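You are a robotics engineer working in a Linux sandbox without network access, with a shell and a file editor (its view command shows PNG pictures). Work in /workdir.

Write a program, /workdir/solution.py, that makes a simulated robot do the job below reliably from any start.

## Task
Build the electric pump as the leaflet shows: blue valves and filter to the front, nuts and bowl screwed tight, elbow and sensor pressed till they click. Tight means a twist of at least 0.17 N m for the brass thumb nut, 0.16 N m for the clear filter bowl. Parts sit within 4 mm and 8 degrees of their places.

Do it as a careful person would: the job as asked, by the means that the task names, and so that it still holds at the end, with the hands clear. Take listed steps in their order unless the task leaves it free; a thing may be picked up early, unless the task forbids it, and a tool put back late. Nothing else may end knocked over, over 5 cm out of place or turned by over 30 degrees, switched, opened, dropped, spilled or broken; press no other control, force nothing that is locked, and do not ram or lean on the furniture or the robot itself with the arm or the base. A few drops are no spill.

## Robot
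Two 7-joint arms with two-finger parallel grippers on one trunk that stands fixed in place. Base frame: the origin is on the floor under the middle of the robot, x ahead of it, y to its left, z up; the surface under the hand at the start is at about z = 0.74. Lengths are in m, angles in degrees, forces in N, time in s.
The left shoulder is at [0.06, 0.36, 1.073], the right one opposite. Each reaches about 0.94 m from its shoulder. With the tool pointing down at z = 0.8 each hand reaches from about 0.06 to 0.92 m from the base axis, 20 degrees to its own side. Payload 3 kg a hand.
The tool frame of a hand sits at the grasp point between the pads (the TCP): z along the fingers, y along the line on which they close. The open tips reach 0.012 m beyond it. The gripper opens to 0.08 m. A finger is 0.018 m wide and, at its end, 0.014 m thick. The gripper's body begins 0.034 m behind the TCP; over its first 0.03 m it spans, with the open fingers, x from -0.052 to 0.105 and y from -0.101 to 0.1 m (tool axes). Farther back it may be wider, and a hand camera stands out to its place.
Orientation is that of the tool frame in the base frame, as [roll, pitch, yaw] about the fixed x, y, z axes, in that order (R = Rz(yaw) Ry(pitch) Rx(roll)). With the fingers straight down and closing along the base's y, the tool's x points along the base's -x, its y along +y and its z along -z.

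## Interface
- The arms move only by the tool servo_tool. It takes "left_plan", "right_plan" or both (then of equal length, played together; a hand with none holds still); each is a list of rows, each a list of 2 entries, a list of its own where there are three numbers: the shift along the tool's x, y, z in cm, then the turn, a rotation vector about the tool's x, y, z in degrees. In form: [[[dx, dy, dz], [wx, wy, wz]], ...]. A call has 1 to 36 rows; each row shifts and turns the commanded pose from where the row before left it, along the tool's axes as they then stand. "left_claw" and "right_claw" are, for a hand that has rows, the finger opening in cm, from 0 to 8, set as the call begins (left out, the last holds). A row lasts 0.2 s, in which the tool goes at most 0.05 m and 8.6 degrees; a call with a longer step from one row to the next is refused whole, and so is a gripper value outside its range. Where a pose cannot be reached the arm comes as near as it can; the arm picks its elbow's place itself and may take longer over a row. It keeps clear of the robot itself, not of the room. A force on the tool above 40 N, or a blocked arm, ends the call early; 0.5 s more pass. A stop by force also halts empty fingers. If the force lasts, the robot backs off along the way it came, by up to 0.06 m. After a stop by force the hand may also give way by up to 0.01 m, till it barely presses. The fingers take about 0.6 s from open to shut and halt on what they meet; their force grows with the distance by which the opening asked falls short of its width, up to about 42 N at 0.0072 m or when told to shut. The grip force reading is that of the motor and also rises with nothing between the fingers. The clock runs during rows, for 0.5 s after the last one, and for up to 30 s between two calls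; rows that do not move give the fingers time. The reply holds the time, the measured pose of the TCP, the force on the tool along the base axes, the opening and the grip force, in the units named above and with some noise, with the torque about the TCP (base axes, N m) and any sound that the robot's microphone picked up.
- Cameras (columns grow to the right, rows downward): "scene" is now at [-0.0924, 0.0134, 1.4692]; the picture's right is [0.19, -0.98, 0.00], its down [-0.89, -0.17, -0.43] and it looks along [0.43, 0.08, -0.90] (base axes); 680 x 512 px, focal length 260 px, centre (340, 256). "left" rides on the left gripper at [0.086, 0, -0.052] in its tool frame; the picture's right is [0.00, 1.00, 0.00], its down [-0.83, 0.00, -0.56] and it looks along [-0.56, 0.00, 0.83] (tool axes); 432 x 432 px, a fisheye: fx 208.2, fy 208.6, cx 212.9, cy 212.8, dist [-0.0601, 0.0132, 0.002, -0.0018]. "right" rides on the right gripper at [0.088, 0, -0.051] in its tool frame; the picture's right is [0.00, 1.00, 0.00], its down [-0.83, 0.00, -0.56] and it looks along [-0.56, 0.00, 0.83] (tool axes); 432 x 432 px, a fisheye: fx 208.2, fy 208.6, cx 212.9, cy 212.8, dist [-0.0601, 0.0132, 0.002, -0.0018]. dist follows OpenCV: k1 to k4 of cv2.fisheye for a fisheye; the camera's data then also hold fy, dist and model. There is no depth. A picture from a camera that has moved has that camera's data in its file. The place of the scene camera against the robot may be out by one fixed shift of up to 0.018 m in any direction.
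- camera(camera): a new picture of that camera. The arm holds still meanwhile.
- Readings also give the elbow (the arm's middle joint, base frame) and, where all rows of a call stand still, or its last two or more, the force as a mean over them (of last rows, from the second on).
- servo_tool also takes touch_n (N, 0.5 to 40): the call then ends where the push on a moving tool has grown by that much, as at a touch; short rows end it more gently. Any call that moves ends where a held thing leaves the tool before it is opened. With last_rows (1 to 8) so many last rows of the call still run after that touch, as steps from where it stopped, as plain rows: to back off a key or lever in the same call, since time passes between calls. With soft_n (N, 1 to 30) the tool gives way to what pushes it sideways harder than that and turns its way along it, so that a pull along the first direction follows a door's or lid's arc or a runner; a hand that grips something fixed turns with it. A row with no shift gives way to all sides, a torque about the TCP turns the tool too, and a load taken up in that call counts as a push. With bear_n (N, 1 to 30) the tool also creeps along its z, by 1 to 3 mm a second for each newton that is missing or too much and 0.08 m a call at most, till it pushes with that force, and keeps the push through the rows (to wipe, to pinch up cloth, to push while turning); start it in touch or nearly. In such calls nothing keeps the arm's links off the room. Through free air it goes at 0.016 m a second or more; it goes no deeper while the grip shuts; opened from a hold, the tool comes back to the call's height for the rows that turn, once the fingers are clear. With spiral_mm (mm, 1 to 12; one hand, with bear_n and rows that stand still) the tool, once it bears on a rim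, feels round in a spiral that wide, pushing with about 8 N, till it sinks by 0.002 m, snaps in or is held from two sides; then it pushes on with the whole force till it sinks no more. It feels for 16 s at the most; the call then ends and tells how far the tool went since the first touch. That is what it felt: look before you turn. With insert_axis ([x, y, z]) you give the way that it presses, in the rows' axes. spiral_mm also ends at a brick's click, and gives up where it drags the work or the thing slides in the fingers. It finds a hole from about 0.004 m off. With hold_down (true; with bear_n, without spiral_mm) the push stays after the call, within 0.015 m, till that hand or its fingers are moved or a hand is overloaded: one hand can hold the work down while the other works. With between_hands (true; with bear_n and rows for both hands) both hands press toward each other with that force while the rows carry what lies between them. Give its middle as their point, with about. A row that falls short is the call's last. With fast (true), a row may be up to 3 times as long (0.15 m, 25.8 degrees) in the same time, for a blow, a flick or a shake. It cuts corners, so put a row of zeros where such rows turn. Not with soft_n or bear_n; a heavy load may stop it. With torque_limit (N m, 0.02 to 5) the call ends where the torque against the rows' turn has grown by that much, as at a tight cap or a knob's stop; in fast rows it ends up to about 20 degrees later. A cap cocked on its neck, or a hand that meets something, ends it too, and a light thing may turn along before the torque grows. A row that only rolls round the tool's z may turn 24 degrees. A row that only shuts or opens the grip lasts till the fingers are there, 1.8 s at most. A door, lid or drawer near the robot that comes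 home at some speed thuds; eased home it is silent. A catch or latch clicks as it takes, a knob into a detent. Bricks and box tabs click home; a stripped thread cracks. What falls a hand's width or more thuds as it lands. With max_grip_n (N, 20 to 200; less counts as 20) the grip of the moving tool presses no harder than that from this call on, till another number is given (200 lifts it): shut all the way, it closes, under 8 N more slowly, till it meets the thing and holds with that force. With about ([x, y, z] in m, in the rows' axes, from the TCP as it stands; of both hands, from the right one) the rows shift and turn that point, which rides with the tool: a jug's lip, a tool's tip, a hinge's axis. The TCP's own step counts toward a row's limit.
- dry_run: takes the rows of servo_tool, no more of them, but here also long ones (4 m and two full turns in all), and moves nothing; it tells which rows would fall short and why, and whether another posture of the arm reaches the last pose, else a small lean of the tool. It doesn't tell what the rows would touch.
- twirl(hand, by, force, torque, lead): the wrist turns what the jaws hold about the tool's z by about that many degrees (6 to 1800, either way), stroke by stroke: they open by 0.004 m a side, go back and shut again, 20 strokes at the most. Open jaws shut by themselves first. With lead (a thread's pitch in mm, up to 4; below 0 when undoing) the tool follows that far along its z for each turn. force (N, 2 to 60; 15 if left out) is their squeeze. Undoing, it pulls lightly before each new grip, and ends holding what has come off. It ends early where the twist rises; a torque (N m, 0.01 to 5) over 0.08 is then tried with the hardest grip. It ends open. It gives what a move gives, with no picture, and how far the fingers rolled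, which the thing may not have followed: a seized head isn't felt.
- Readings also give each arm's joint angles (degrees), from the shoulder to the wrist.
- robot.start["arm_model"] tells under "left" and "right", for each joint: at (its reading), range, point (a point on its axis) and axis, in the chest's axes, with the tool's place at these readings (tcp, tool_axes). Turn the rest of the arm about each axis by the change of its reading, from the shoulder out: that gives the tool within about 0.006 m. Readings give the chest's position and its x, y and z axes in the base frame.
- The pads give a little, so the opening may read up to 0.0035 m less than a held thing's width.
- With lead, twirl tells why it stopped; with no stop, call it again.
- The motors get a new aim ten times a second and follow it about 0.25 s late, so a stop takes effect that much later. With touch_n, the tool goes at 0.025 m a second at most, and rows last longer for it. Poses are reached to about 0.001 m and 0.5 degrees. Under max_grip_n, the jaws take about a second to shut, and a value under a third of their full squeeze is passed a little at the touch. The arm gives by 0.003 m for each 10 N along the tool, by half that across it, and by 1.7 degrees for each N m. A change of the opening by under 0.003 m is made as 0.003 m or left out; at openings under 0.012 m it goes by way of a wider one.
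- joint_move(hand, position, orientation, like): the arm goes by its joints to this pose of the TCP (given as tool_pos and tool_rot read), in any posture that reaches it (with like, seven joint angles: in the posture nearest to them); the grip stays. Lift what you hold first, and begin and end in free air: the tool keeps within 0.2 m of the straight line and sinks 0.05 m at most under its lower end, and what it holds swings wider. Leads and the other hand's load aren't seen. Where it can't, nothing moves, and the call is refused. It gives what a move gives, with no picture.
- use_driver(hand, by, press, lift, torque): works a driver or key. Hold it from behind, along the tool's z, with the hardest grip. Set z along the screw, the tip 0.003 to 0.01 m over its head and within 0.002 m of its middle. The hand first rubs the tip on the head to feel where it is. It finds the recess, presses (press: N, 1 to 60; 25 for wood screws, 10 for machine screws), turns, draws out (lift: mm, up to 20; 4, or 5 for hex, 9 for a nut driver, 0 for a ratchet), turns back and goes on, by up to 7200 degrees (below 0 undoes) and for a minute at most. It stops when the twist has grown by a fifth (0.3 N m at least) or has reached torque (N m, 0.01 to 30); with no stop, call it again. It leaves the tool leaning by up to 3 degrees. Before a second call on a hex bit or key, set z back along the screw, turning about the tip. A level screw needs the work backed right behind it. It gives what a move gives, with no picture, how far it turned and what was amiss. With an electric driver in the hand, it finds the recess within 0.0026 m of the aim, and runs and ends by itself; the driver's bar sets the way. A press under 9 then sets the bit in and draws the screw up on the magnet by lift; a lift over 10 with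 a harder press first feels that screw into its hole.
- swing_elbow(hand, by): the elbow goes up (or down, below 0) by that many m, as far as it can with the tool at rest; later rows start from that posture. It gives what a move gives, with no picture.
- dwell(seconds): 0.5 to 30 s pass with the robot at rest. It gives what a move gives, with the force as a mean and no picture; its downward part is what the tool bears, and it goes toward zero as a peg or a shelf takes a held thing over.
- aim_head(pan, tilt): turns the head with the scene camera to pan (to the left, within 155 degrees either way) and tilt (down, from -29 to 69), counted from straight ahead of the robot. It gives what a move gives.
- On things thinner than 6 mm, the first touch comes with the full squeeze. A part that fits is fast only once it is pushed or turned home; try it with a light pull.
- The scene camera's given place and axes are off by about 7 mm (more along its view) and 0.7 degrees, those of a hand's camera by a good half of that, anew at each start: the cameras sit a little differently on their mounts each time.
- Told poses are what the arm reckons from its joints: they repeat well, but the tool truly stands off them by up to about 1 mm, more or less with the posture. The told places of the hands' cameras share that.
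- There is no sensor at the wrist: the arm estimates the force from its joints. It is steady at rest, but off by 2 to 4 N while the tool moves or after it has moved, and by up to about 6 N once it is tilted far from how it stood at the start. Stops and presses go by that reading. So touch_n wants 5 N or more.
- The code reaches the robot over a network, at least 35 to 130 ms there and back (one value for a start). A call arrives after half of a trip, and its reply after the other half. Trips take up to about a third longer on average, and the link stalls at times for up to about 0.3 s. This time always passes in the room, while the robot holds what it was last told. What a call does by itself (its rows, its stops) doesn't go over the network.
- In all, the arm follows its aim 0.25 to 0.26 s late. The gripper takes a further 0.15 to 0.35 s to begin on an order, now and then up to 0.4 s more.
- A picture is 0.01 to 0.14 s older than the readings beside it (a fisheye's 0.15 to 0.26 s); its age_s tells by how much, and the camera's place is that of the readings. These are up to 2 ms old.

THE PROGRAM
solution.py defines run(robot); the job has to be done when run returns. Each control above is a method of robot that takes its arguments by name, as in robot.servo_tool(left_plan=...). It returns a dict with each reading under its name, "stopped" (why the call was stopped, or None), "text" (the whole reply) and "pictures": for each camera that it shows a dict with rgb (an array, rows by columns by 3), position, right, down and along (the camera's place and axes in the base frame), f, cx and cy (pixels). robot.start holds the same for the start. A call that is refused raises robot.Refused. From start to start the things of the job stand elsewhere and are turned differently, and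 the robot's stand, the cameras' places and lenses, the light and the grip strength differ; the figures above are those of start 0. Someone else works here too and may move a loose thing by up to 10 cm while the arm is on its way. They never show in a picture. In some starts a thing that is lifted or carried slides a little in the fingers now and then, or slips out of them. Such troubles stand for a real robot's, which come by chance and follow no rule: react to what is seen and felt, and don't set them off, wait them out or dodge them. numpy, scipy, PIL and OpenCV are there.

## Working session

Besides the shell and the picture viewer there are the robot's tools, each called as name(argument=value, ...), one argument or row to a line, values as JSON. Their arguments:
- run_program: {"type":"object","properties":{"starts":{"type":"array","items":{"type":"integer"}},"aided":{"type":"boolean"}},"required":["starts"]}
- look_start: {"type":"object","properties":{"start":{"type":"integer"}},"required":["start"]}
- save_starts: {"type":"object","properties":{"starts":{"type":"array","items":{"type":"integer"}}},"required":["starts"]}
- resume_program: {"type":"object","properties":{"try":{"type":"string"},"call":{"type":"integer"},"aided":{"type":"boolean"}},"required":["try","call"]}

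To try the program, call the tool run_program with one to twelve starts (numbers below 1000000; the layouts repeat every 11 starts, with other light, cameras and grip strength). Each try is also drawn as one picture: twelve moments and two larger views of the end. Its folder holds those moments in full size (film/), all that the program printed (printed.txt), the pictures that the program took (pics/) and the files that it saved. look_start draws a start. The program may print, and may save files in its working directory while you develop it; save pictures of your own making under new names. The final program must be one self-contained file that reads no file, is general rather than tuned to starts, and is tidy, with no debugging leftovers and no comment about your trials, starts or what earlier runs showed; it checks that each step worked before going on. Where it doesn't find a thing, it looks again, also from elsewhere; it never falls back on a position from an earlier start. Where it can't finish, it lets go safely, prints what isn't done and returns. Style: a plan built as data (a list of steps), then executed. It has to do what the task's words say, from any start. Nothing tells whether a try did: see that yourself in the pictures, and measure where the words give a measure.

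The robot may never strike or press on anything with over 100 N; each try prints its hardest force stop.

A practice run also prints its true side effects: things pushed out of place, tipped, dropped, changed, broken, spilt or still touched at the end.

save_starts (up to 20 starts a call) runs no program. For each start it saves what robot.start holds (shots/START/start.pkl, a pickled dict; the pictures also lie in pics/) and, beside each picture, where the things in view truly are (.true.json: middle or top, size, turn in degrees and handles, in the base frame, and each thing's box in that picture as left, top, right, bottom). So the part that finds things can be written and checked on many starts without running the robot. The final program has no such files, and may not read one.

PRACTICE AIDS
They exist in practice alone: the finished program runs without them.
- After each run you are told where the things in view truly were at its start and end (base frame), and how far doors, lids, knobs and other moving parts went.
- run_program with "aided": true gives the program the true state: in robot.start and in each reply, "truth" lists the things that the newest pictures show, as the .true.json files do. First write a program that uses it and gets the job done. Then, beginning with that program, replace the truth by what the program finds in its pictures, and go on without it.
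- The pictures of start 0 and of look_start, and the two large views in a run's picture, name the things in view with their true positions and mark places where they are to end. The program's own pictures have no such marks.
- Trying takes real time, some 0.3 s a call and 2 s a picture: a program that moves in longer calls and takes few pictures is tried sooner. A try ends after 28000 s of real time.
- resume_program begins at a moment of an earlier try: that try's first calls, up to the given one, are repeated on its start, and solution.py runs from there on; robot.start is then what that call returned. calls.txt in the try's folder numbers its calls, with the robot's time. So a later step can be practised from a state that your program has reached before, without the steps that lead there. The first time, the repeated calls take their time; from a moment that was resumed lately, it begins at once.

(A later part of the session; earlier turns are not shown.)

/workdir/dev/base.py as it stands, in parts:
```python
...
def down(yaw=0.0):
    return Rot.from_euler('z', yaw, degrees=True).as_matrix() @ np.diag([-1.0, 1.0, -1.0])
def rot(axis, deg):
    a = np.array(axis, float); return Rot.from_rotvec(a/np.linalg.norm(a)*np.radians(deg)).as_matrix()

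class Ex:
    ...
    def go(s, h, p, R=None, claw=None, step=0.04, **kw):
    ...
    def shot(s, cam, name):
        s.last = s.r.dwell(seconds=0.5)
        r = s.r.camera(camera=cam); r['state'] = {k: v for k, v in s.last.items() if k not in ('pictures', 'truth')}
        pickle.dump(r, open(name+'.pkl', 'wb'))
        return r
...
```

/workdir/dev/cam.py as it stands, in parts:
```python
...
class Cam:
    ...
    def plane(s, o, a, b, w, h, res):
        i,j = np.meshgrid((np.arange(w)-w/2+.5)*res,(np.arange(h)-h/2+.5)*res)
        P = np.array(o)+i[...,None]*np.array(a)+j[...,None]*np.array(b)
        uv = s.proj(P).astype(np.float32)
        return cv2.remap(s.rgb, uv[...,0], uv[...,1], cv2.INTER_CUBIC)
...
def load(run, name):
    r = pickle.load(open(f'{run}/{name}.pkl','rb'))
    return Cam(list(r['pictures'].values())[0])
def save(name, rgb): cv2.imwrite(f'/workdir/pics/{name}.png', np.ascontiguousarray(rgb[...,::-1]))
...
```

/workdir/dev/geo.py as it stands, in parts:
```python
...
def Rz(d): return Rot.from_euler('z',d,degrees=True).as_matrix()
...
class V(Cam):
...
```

View /workdir/pics/b.png

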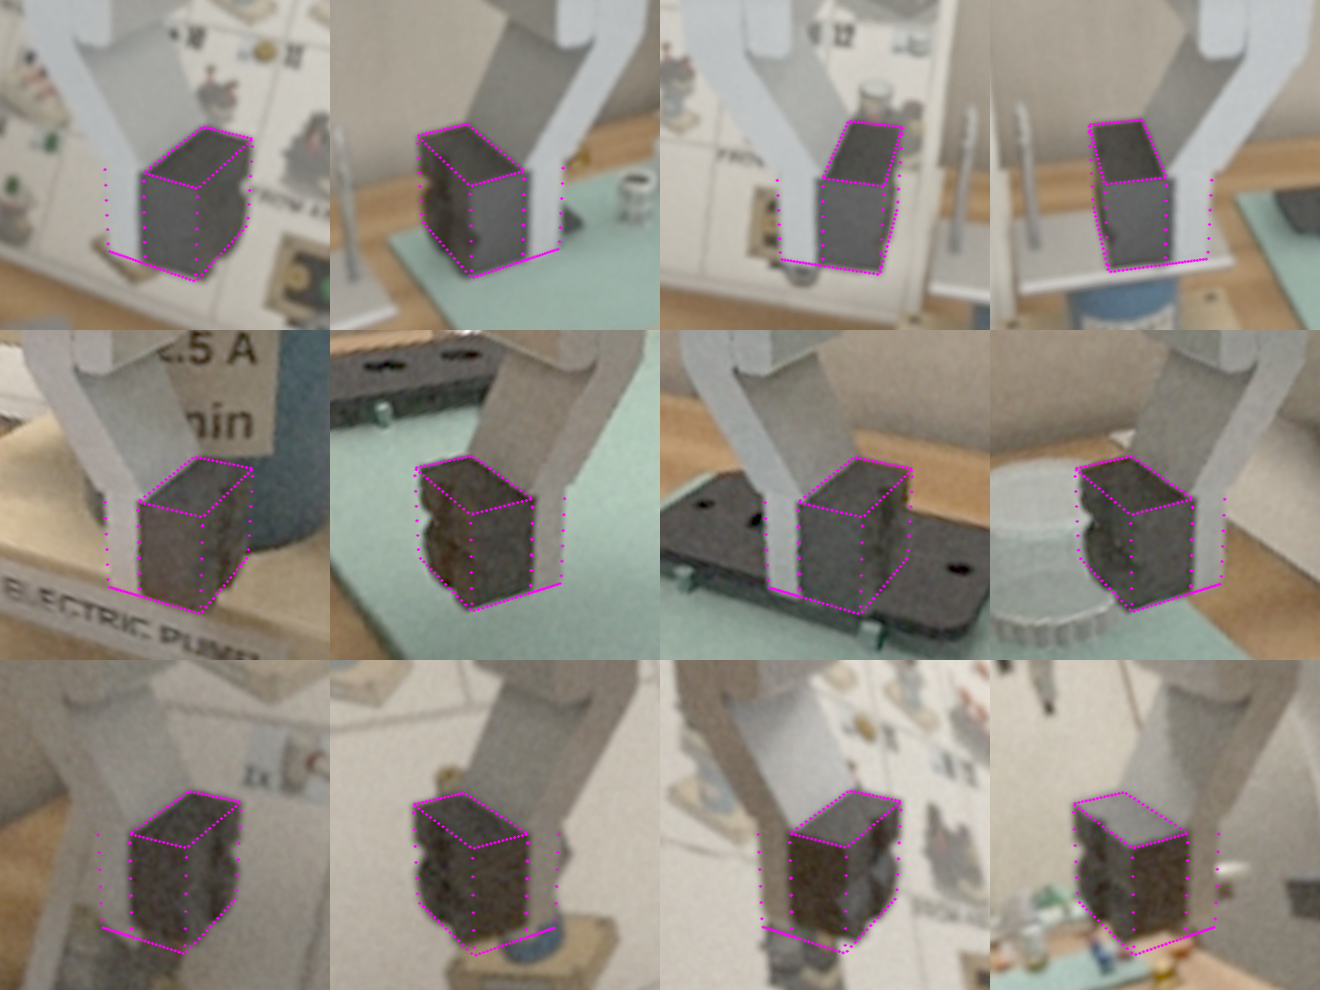

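```bash
cd /workdir
cat dev/base.py > solution.py; cat >> solution.py <<'EOF'

def run(robot):
    e = Ex(robot)
    d = [t for t in robot.start['truth'] if t['name'] == 'black diaphragm'][0]
    yaw = d['yaw'] + 90; Rb = rot([0,0,1], yaw)
    B = np.array(d['centre']) + Rb @ np.array([-0.115, 0.189, 0]); B[2] = 0
    W = lambda x, y, z: B + Rb @ np.array([x, y, z])
    e.go('left', [0.35, 0.6, 1.1], down(0)); e.go('right', [0.35, -0.55, 1.1], down(0))
    e.last = robot.aim_head(pan=10, tilt=50); e.shot('scene', 'S')
    for k, (x, y, z, a, w) in enumerate([(-0.06,0.36,1.0,0,0.08),(-0.06,0.14,1.0,0,0.05),(0.0,0.0,0.97,0,0.02),(-0.02,0.0,0.97,-45,0.08),(-0.02,-0.02,1.0,50,0.05),(-0.08,0,1.08,0,0.08)]):
        e.go('left', W(x,y,z), down(yaw+a), claw=w); e.shot('left', 'L%d' % k)
    e.go('left', [0.35, 0.6, 1.1], down(0))
    for k, (x, y, z, a, w) in enumerate([(-0.06,-0.48,1.0,0,0.08),(-0.06,-0.26,1.0,0,0.05),(-0.05,-0.25,0.9,0,0.02),(-0.06,-0.25,0.92,-45,0.08),(-0.06,-0.25,0.92,50,0.05),(0.0,-0.2,1.03,0,0.08)]):
        e.go('right', W(x,y,z), down(yaw+a), claw=w); e.shot('right', 'R%d' % k)
    pickle.dump((B, yaw), open('bench.pkl', 'wb'))
EOF
```

```text
(no output)
```

run_program(
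  starts=[11,13,16,18],
  aided=true,
)

```text
start 11: the program ran to its end; ended at 50 s after 42 calls; force stops 0; side effects: none; picture: runs/007_start11/film.png
truly, at the start (base frame, m): brass drive hub middle [0.642, 0.124, 0.748], turned -164.0 degrees; steel bearing middle [0.321, 0.017, 0.745], turned 134.0 degrees; grey drive housing middle [0.379, 0.153, 0.75], turned 95.0 degrees; black diaphragm middle [0.609, -0.03, 0.758], turned -90.0 degrees; orange piston middle [0.699, -0.171, 0.747], turned -136.0 degrees; orange piston middle [0.546, -0.106, 0.755], turned -2.0 degrees; cream valve plate middle [0.403, 0.329, 0.749], turned 86.0 degrees; blue inlet valve middle [0.387, 0.033, 0.755], turned -26.0 degrees; blue inlet valve middle [0.379, -0.1, 0.758], turned -90.0 degrees; red outlet valve middle [0.379, -0.045, 0.758], turned -90.0 degrees; red outlet valve middle [0.379, -0.155, 0.758], turned -90.0 degrees; black pump head middle [0.43, 0.481, 0.756], turned 70.0 degrees; gauze filter middle [0.584, -0.125, 0.766], turned -90.0 degrees; brass thumb nut middle [0.439, -0.125, 0.755], turned -90.0 degrees; brass thumb nut middle [0.504, -0.125, 0.755], turned -90.0 degrees; clear filter bowl middle [0.557, -0.181, 0.766], turned -16.0 degrees
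truly, at the end (base frame, m): brass drive hub middle [0.642, 0.124, 0.748], turned -164.0 degrees; steel bearing middle [0.321, 0.017, 0.745], turned 134.0 degrees; grey drive housing middle [0.379, 0.153, 0.75], turned 95.0 degrees; black diaphragm middle [0.609, -0.03, 0.758], turned -90.0 degrees; orange piston middle [0.699, -0.171, 0.747], turned -136.0 degrees; orange piston middle [0.546, -0.106, 0.755], turned -2.0 degrees; cream valve plate middle [0.403, 0.329, 0.749], turned 86.0 degrees; blue inlet valve middle [0.387, 0.033, 0.755], turned -26.0 degrees; blue inlet valve middle [0.379, -0.1, 0.758], turned -90.0 degrees; red outlet valve middle [0.379, -0.045, 0.758], turned -90.0 degrees; red outlet valve middle [0.379, -0.155, 0.758], turned -90.0 degrees; black pump head middle [0.43, 0.481, 0.756], turned 70.0 degrees; gauze filter middle [0.584, -0.125, 0.766], turned -90.0 degrees; brass thumb nut middle [0.439, -0.125, 0.755], turned -90.0 degrees; brass thumb nut middle [0.504, -0.125, 0.755], turned -90.0 degrees; clear filter bowl middle [0.557, -0.181, 0.766], turned -16.0 degrees

start 13: the program ran to its end; ended at 52 s after 42 calls; force stops 0; side effects: none; picture: runs/007_start13/film.png
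truly, at the start (base frame, m): brass drive hub middle [0.682, 0.056, 0.748], turned 71.0 degrees; steel bearing middle [0.837, 0.068, 0.745], turned 149.0 degrees; grey drive housing middle [0.607, 0.136, 0.75], turned -107.0 degrees; black diaphragm middle [0.888, -0.056, 0.758], turned -87.0 degrees; orange piston middle [0.634, -0.334, 0.747], turned 139.0 degrees; orange piston middle [0.77, -0.038, 0.755], turned 137.0 degrees; cream valve plate middle [0.647, 0.285, 0.749], turned 20.0 degrees; blue inlet valve middle [0.645, -0.048, 0.757], turned -18.0 degrees; blue inlet valve middle [0.656, -0.122, 0.757], turned -55.0 degrees; red outlet valve middle [0.659, -0.085, 0.758], turned -87.0 degrees; red outlet valve middle [0.666, -0.195, 0.758], turned -87.0 degrees; black pump head middle [0.66, 0.429, 0.756], turned 57.0 degrees; gauze filter middle [0.869, -0.153, 0.766], turned -87.0 degrees; brass thumb nut middle [0.724, -0.161, 0.755], turned -87.0 degrees; brass thumb nut middle [0.789, -0.157, 0.755], turned -87.0 degrees; clear filter bowl middle [0.897, -0.216, 0.766], turned -87.0 degrees
truly, at the end (base frame, m): brass drive hub middle [0.682, 0.056, 0.748], turned 71.0 degrees; steel bearing middle [0.837, 0.068, 0.745], turned 149.0 degrees; grey drive housing middle [0.607, 0.136, 0.75], turned -107.0 degrees; black diaphragm middle [0.888, -0.056, 0.758], turned -87.0 degrees; orange piston middle [0.634, -0.334, 0.747], turned 139.0 degrees; orange piston middle [0.77, -0.038, 0.755], turned 137.0 degrees; cream valve plate middle [0.647, 0.285, 0.749], turned 20.0 degrees; blue inlet valve middle [0.645, -0.048, 0.757], turned -18.0 degrees; blue inlet valve middle [0.656, -0.122, 0.757], turned -55.0 degrees; red outlet valve middle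 [0.659, -0.085, 0.758], turned -87.0 degrees; red outlet valve middle [0.666, -0.195, 0.758], turned -87.0 degrees; black pump head middle [0.66, 0.429, 0.756], turned 57.0 degrees; gauze filter middle [0.869, -0.153, 0.766], turned -87.0 degrees; brass thumb nut middle [0.724, -0.161, 0.755], turned -87.0 degrees; brass thumb nut middle [0.789, -0.157, 0.755], turned -87.0 degrees; clear filter bowl middle [0.897, -0.216, 0.766], turned -87.0 degrees

start 16: the program ran to its end; ended at 51 s after 42 calls; force stops 0; side effects: none; picture: runs/007_start16/film.png
truly, at the start (base frame, m): brass drive hub middle [0.597, -0.302, 0.754], turned 171.0 degrees; steel bearing middle [0.761, -0.016, 0.752], turned -113.0 degrees; grey drive housing middle [0.668, 0.323, 0.75], turned -69.0 degrees; black diaphragm middle [0.84, -0.093, 0.758], turned -88.0 degrees; orange piston middle [0.792, 0.091, 0.747], turned -79.0 degrees; orange piston middle [0.533, -0.085, 0.747], turned 67.0 degrees; cream valve plate middle [0.576, 0.106, 0.749], turned 136.0 degrees; blue inlet valve middle [0.609, -0.06, 0.758], turned -88.0 degrees; blue inlet valve middle [0.613, -0.17, 0.758], turned -88.0 degrees; red outlet valve middle [0.611, -0.115, 0.758], turned -88.0 degrees; red outlet valve middle [0.614, -0.225, 0.758], turned -88.0 degrees; black pump head middle [0.62, 0.551, 0.756], turned 47.0 degrees; gauze filter middle [0.818, -0.189, 0.766], turned -88.0 degrees; brass thumb nut middle [0.674, -0.193, 0.755], turned -88.0 degrees; brass thumb nut middle [0.74, -0.209, 0.755], turned -103.0 degrees; clear filter bowl middle [0.845, -0.253, 0.766], turned -88.0 degrees
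truly, at the end (base frame, m): brass drive hub middle [0.597, -0.302, 0.754], turned 171.0 degrees; steel bearing middle [0.761, -0.016, 0.752], turned -113.0 degrees; grey drive housing middle [0.668, 0.323, 0.75], turned -69.0 degrees; black diaphragm middle [0.84, -0.093, 0.758], turned -88.0 degrees; orange piston middle [0.792, 0.091, 0.747], turned -79.0 degrees; orange piston middle [0.533, -0.085, 0.747], turned 67.0 degrees; cream valve plate middle [0.576, 0.106, 0.749], turned 136.0 degrees; blue inlet valve middle [0.609, -0.06, 0.758], turned -88.0 degrees; blue inlet valve middle [0.613, -0.17, 0.758], turned -88.0 degrees; red outlet valve middle [0.611, -0.115, 0.758], turned -88.0 degrees; red outlet valve middle [0.614, -0.225, 0.758], turned -88.0 degrees; black pump head middle [0.62, 0.551, 0.756], turned 47.0 degrees; gauze filter middle [0.818, -0.189, 0.766], turned -88.0 degrees; brass thumb nut middle [0.674, -0.193, 0.755], turned -88.0 degrees; brass thumb nut middle [0.74, -0.209, 0.755], turned -103.0 degrees; clear filter bowl middle [0.845, -0.253, 0.766], turned -88.0 degrees
left at [0.6471 0.4513 1.0023] err [1.2 1.7 2.3] 0.22 [13.5, 12.8, -23.4, 113.8, 6.1, 54.5, -11.0]

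start 18: the program ran to its end; ended at 48 s after 42 calls; force stops 0; side effects: none; picture: runs/007_start18/film.png
truly, at the start (base frame, m): brass drive hub middle [0.5, 0.29, 0.748], turned 127.0 degrees; steel bearing middle [0.368, 0.223, 0.745], turned -115.0 degrees; grey drive housing middle [0.347, 0.33, 0.75], turned -104.0 degrees; black diaphragm middle [0.601, -0.022, 0.758], turned -83.0 degrees; orange piston middle [0.592, 0.168, 0.747], turned 127.0 degrees; orange piston middle [0.453, -0.025, 0.755], turned 152.0 degrees; cream valve plate middle [0.465, 0.394, 0.749], turned -107.0 degrees; blue inlet valve middle [0.368, -0.009, 0.758], turned -83.0 degrees; blue inlet valve middle [0.381, -0.118, 0.758], turned -83.0 degrees; red outlet valve middle [0.374, -0.063, 0.758], turned -83.0 degrees; red outlet valve middle [0.385, -0.155, 0.757], turned 114.0 degrees; black pump head middle [0.419, 0.575, 0.756], turned -6.0 degrees; gauze filter middle [0.587, -0.119, 0.766], turned -83.0 degrees; brass thumb nut middle [0.452, -0.125, 0.755], turned 137.0 degrees; brass thumb nut middle [0.508, -0.129, 0.755], turned -83.0 degrees; clear filter bowl middle [0.62, -0.181, 0.766], turned -83.0 degrees
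truly, at the end (base frame, m): brass drive hub middle [0.5, 0.29, 0.748], turned 127.0 degrees; steel bearing middle [0.368, 0.223, 0.745], turned -115.0 degrees; grey drive housing middle [0.347, 0.33, 0.75], turned -104.0 degrees; black diaphragm middle [0.601, -0.022, 0.758], turned -83.0 degrees; orange piston middle [0.592, 0.168, 0.747], turned 127.0 degrees; orange piston middle [0.453, -0.025, 0.755], turned 152.0 degrees; cream valve plate middle [0.465, 0.394, 0.749], turned -107.0 degrees; blue inlet valve middle [0.368, -0.009, 0.758], turned -83.0 degrees; blue inlet valve middle [0.381, -0.118, 0.758], turned -83.0 degrees; red outlet valve middle [0.374, -0.063, 0.758], turned -83.0 degrees; red outlet valve middle [0.385, -0.155, 0.757], turned 114.0 degrees; black pump head middle [0.419, 0.575, 0.756], turned -6.0 degrees; gauze filter middle [0.587, -0.119, 0.766], turned -83.0 degrees; brass thumb nut middle [0.452, -0.125, 0.755], turned 137.0 degrees; brass thumb nut middle [0.508, -0.129, 0.755], turned -83.0 degrees; clear filter bowl middle [0.62, -0.181, 0.766], turned -83.0 degrees
```

```bash
cd /workdir/dev; cat > ortho.py <<'EOF'
from geo import *
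ims=[]
for s in (11,16,18):
    run=f'../runs/007_start{s}'; B,yaw=pickle.load(open(run+'/bench.pkl','rb')); B=B*1000; R=Rz(yaw)
    o=B+R@np.array([30,-130,744]); W,H=1350,470
    out=np.zeros((H,W,3),np.uint8)
    for n,(a,b) in dict(L0=(0,300),L1=(300,640),R5=(640,930),R0=(930,W)).items():
        out[:,a:b]=V(run,n).plane(o,-R[:,1],-R[:,0],W,H,1.0)[:,a:b]
    for y in range(-800,600,100):
        u=int(W/2-(y+130)); cv2.line(out,(u,0),(u,12),(255,255,0)); cv2.putText(out,str(y),(u+2,22),0,0.4,(255,255,0))
    for x in range(-200,300,100):
        v=int(H/2-(x-30)); cv2.line(out,(0,v),(12,v),(255,255,0)); cv2.putText(out,str(x),(14,v+4),0,0.4,(255,255,0))
    ims.append(out)
save('b',np.vstack(ims))
EOF
python3 ortho.py
```

```text
(no output)
```

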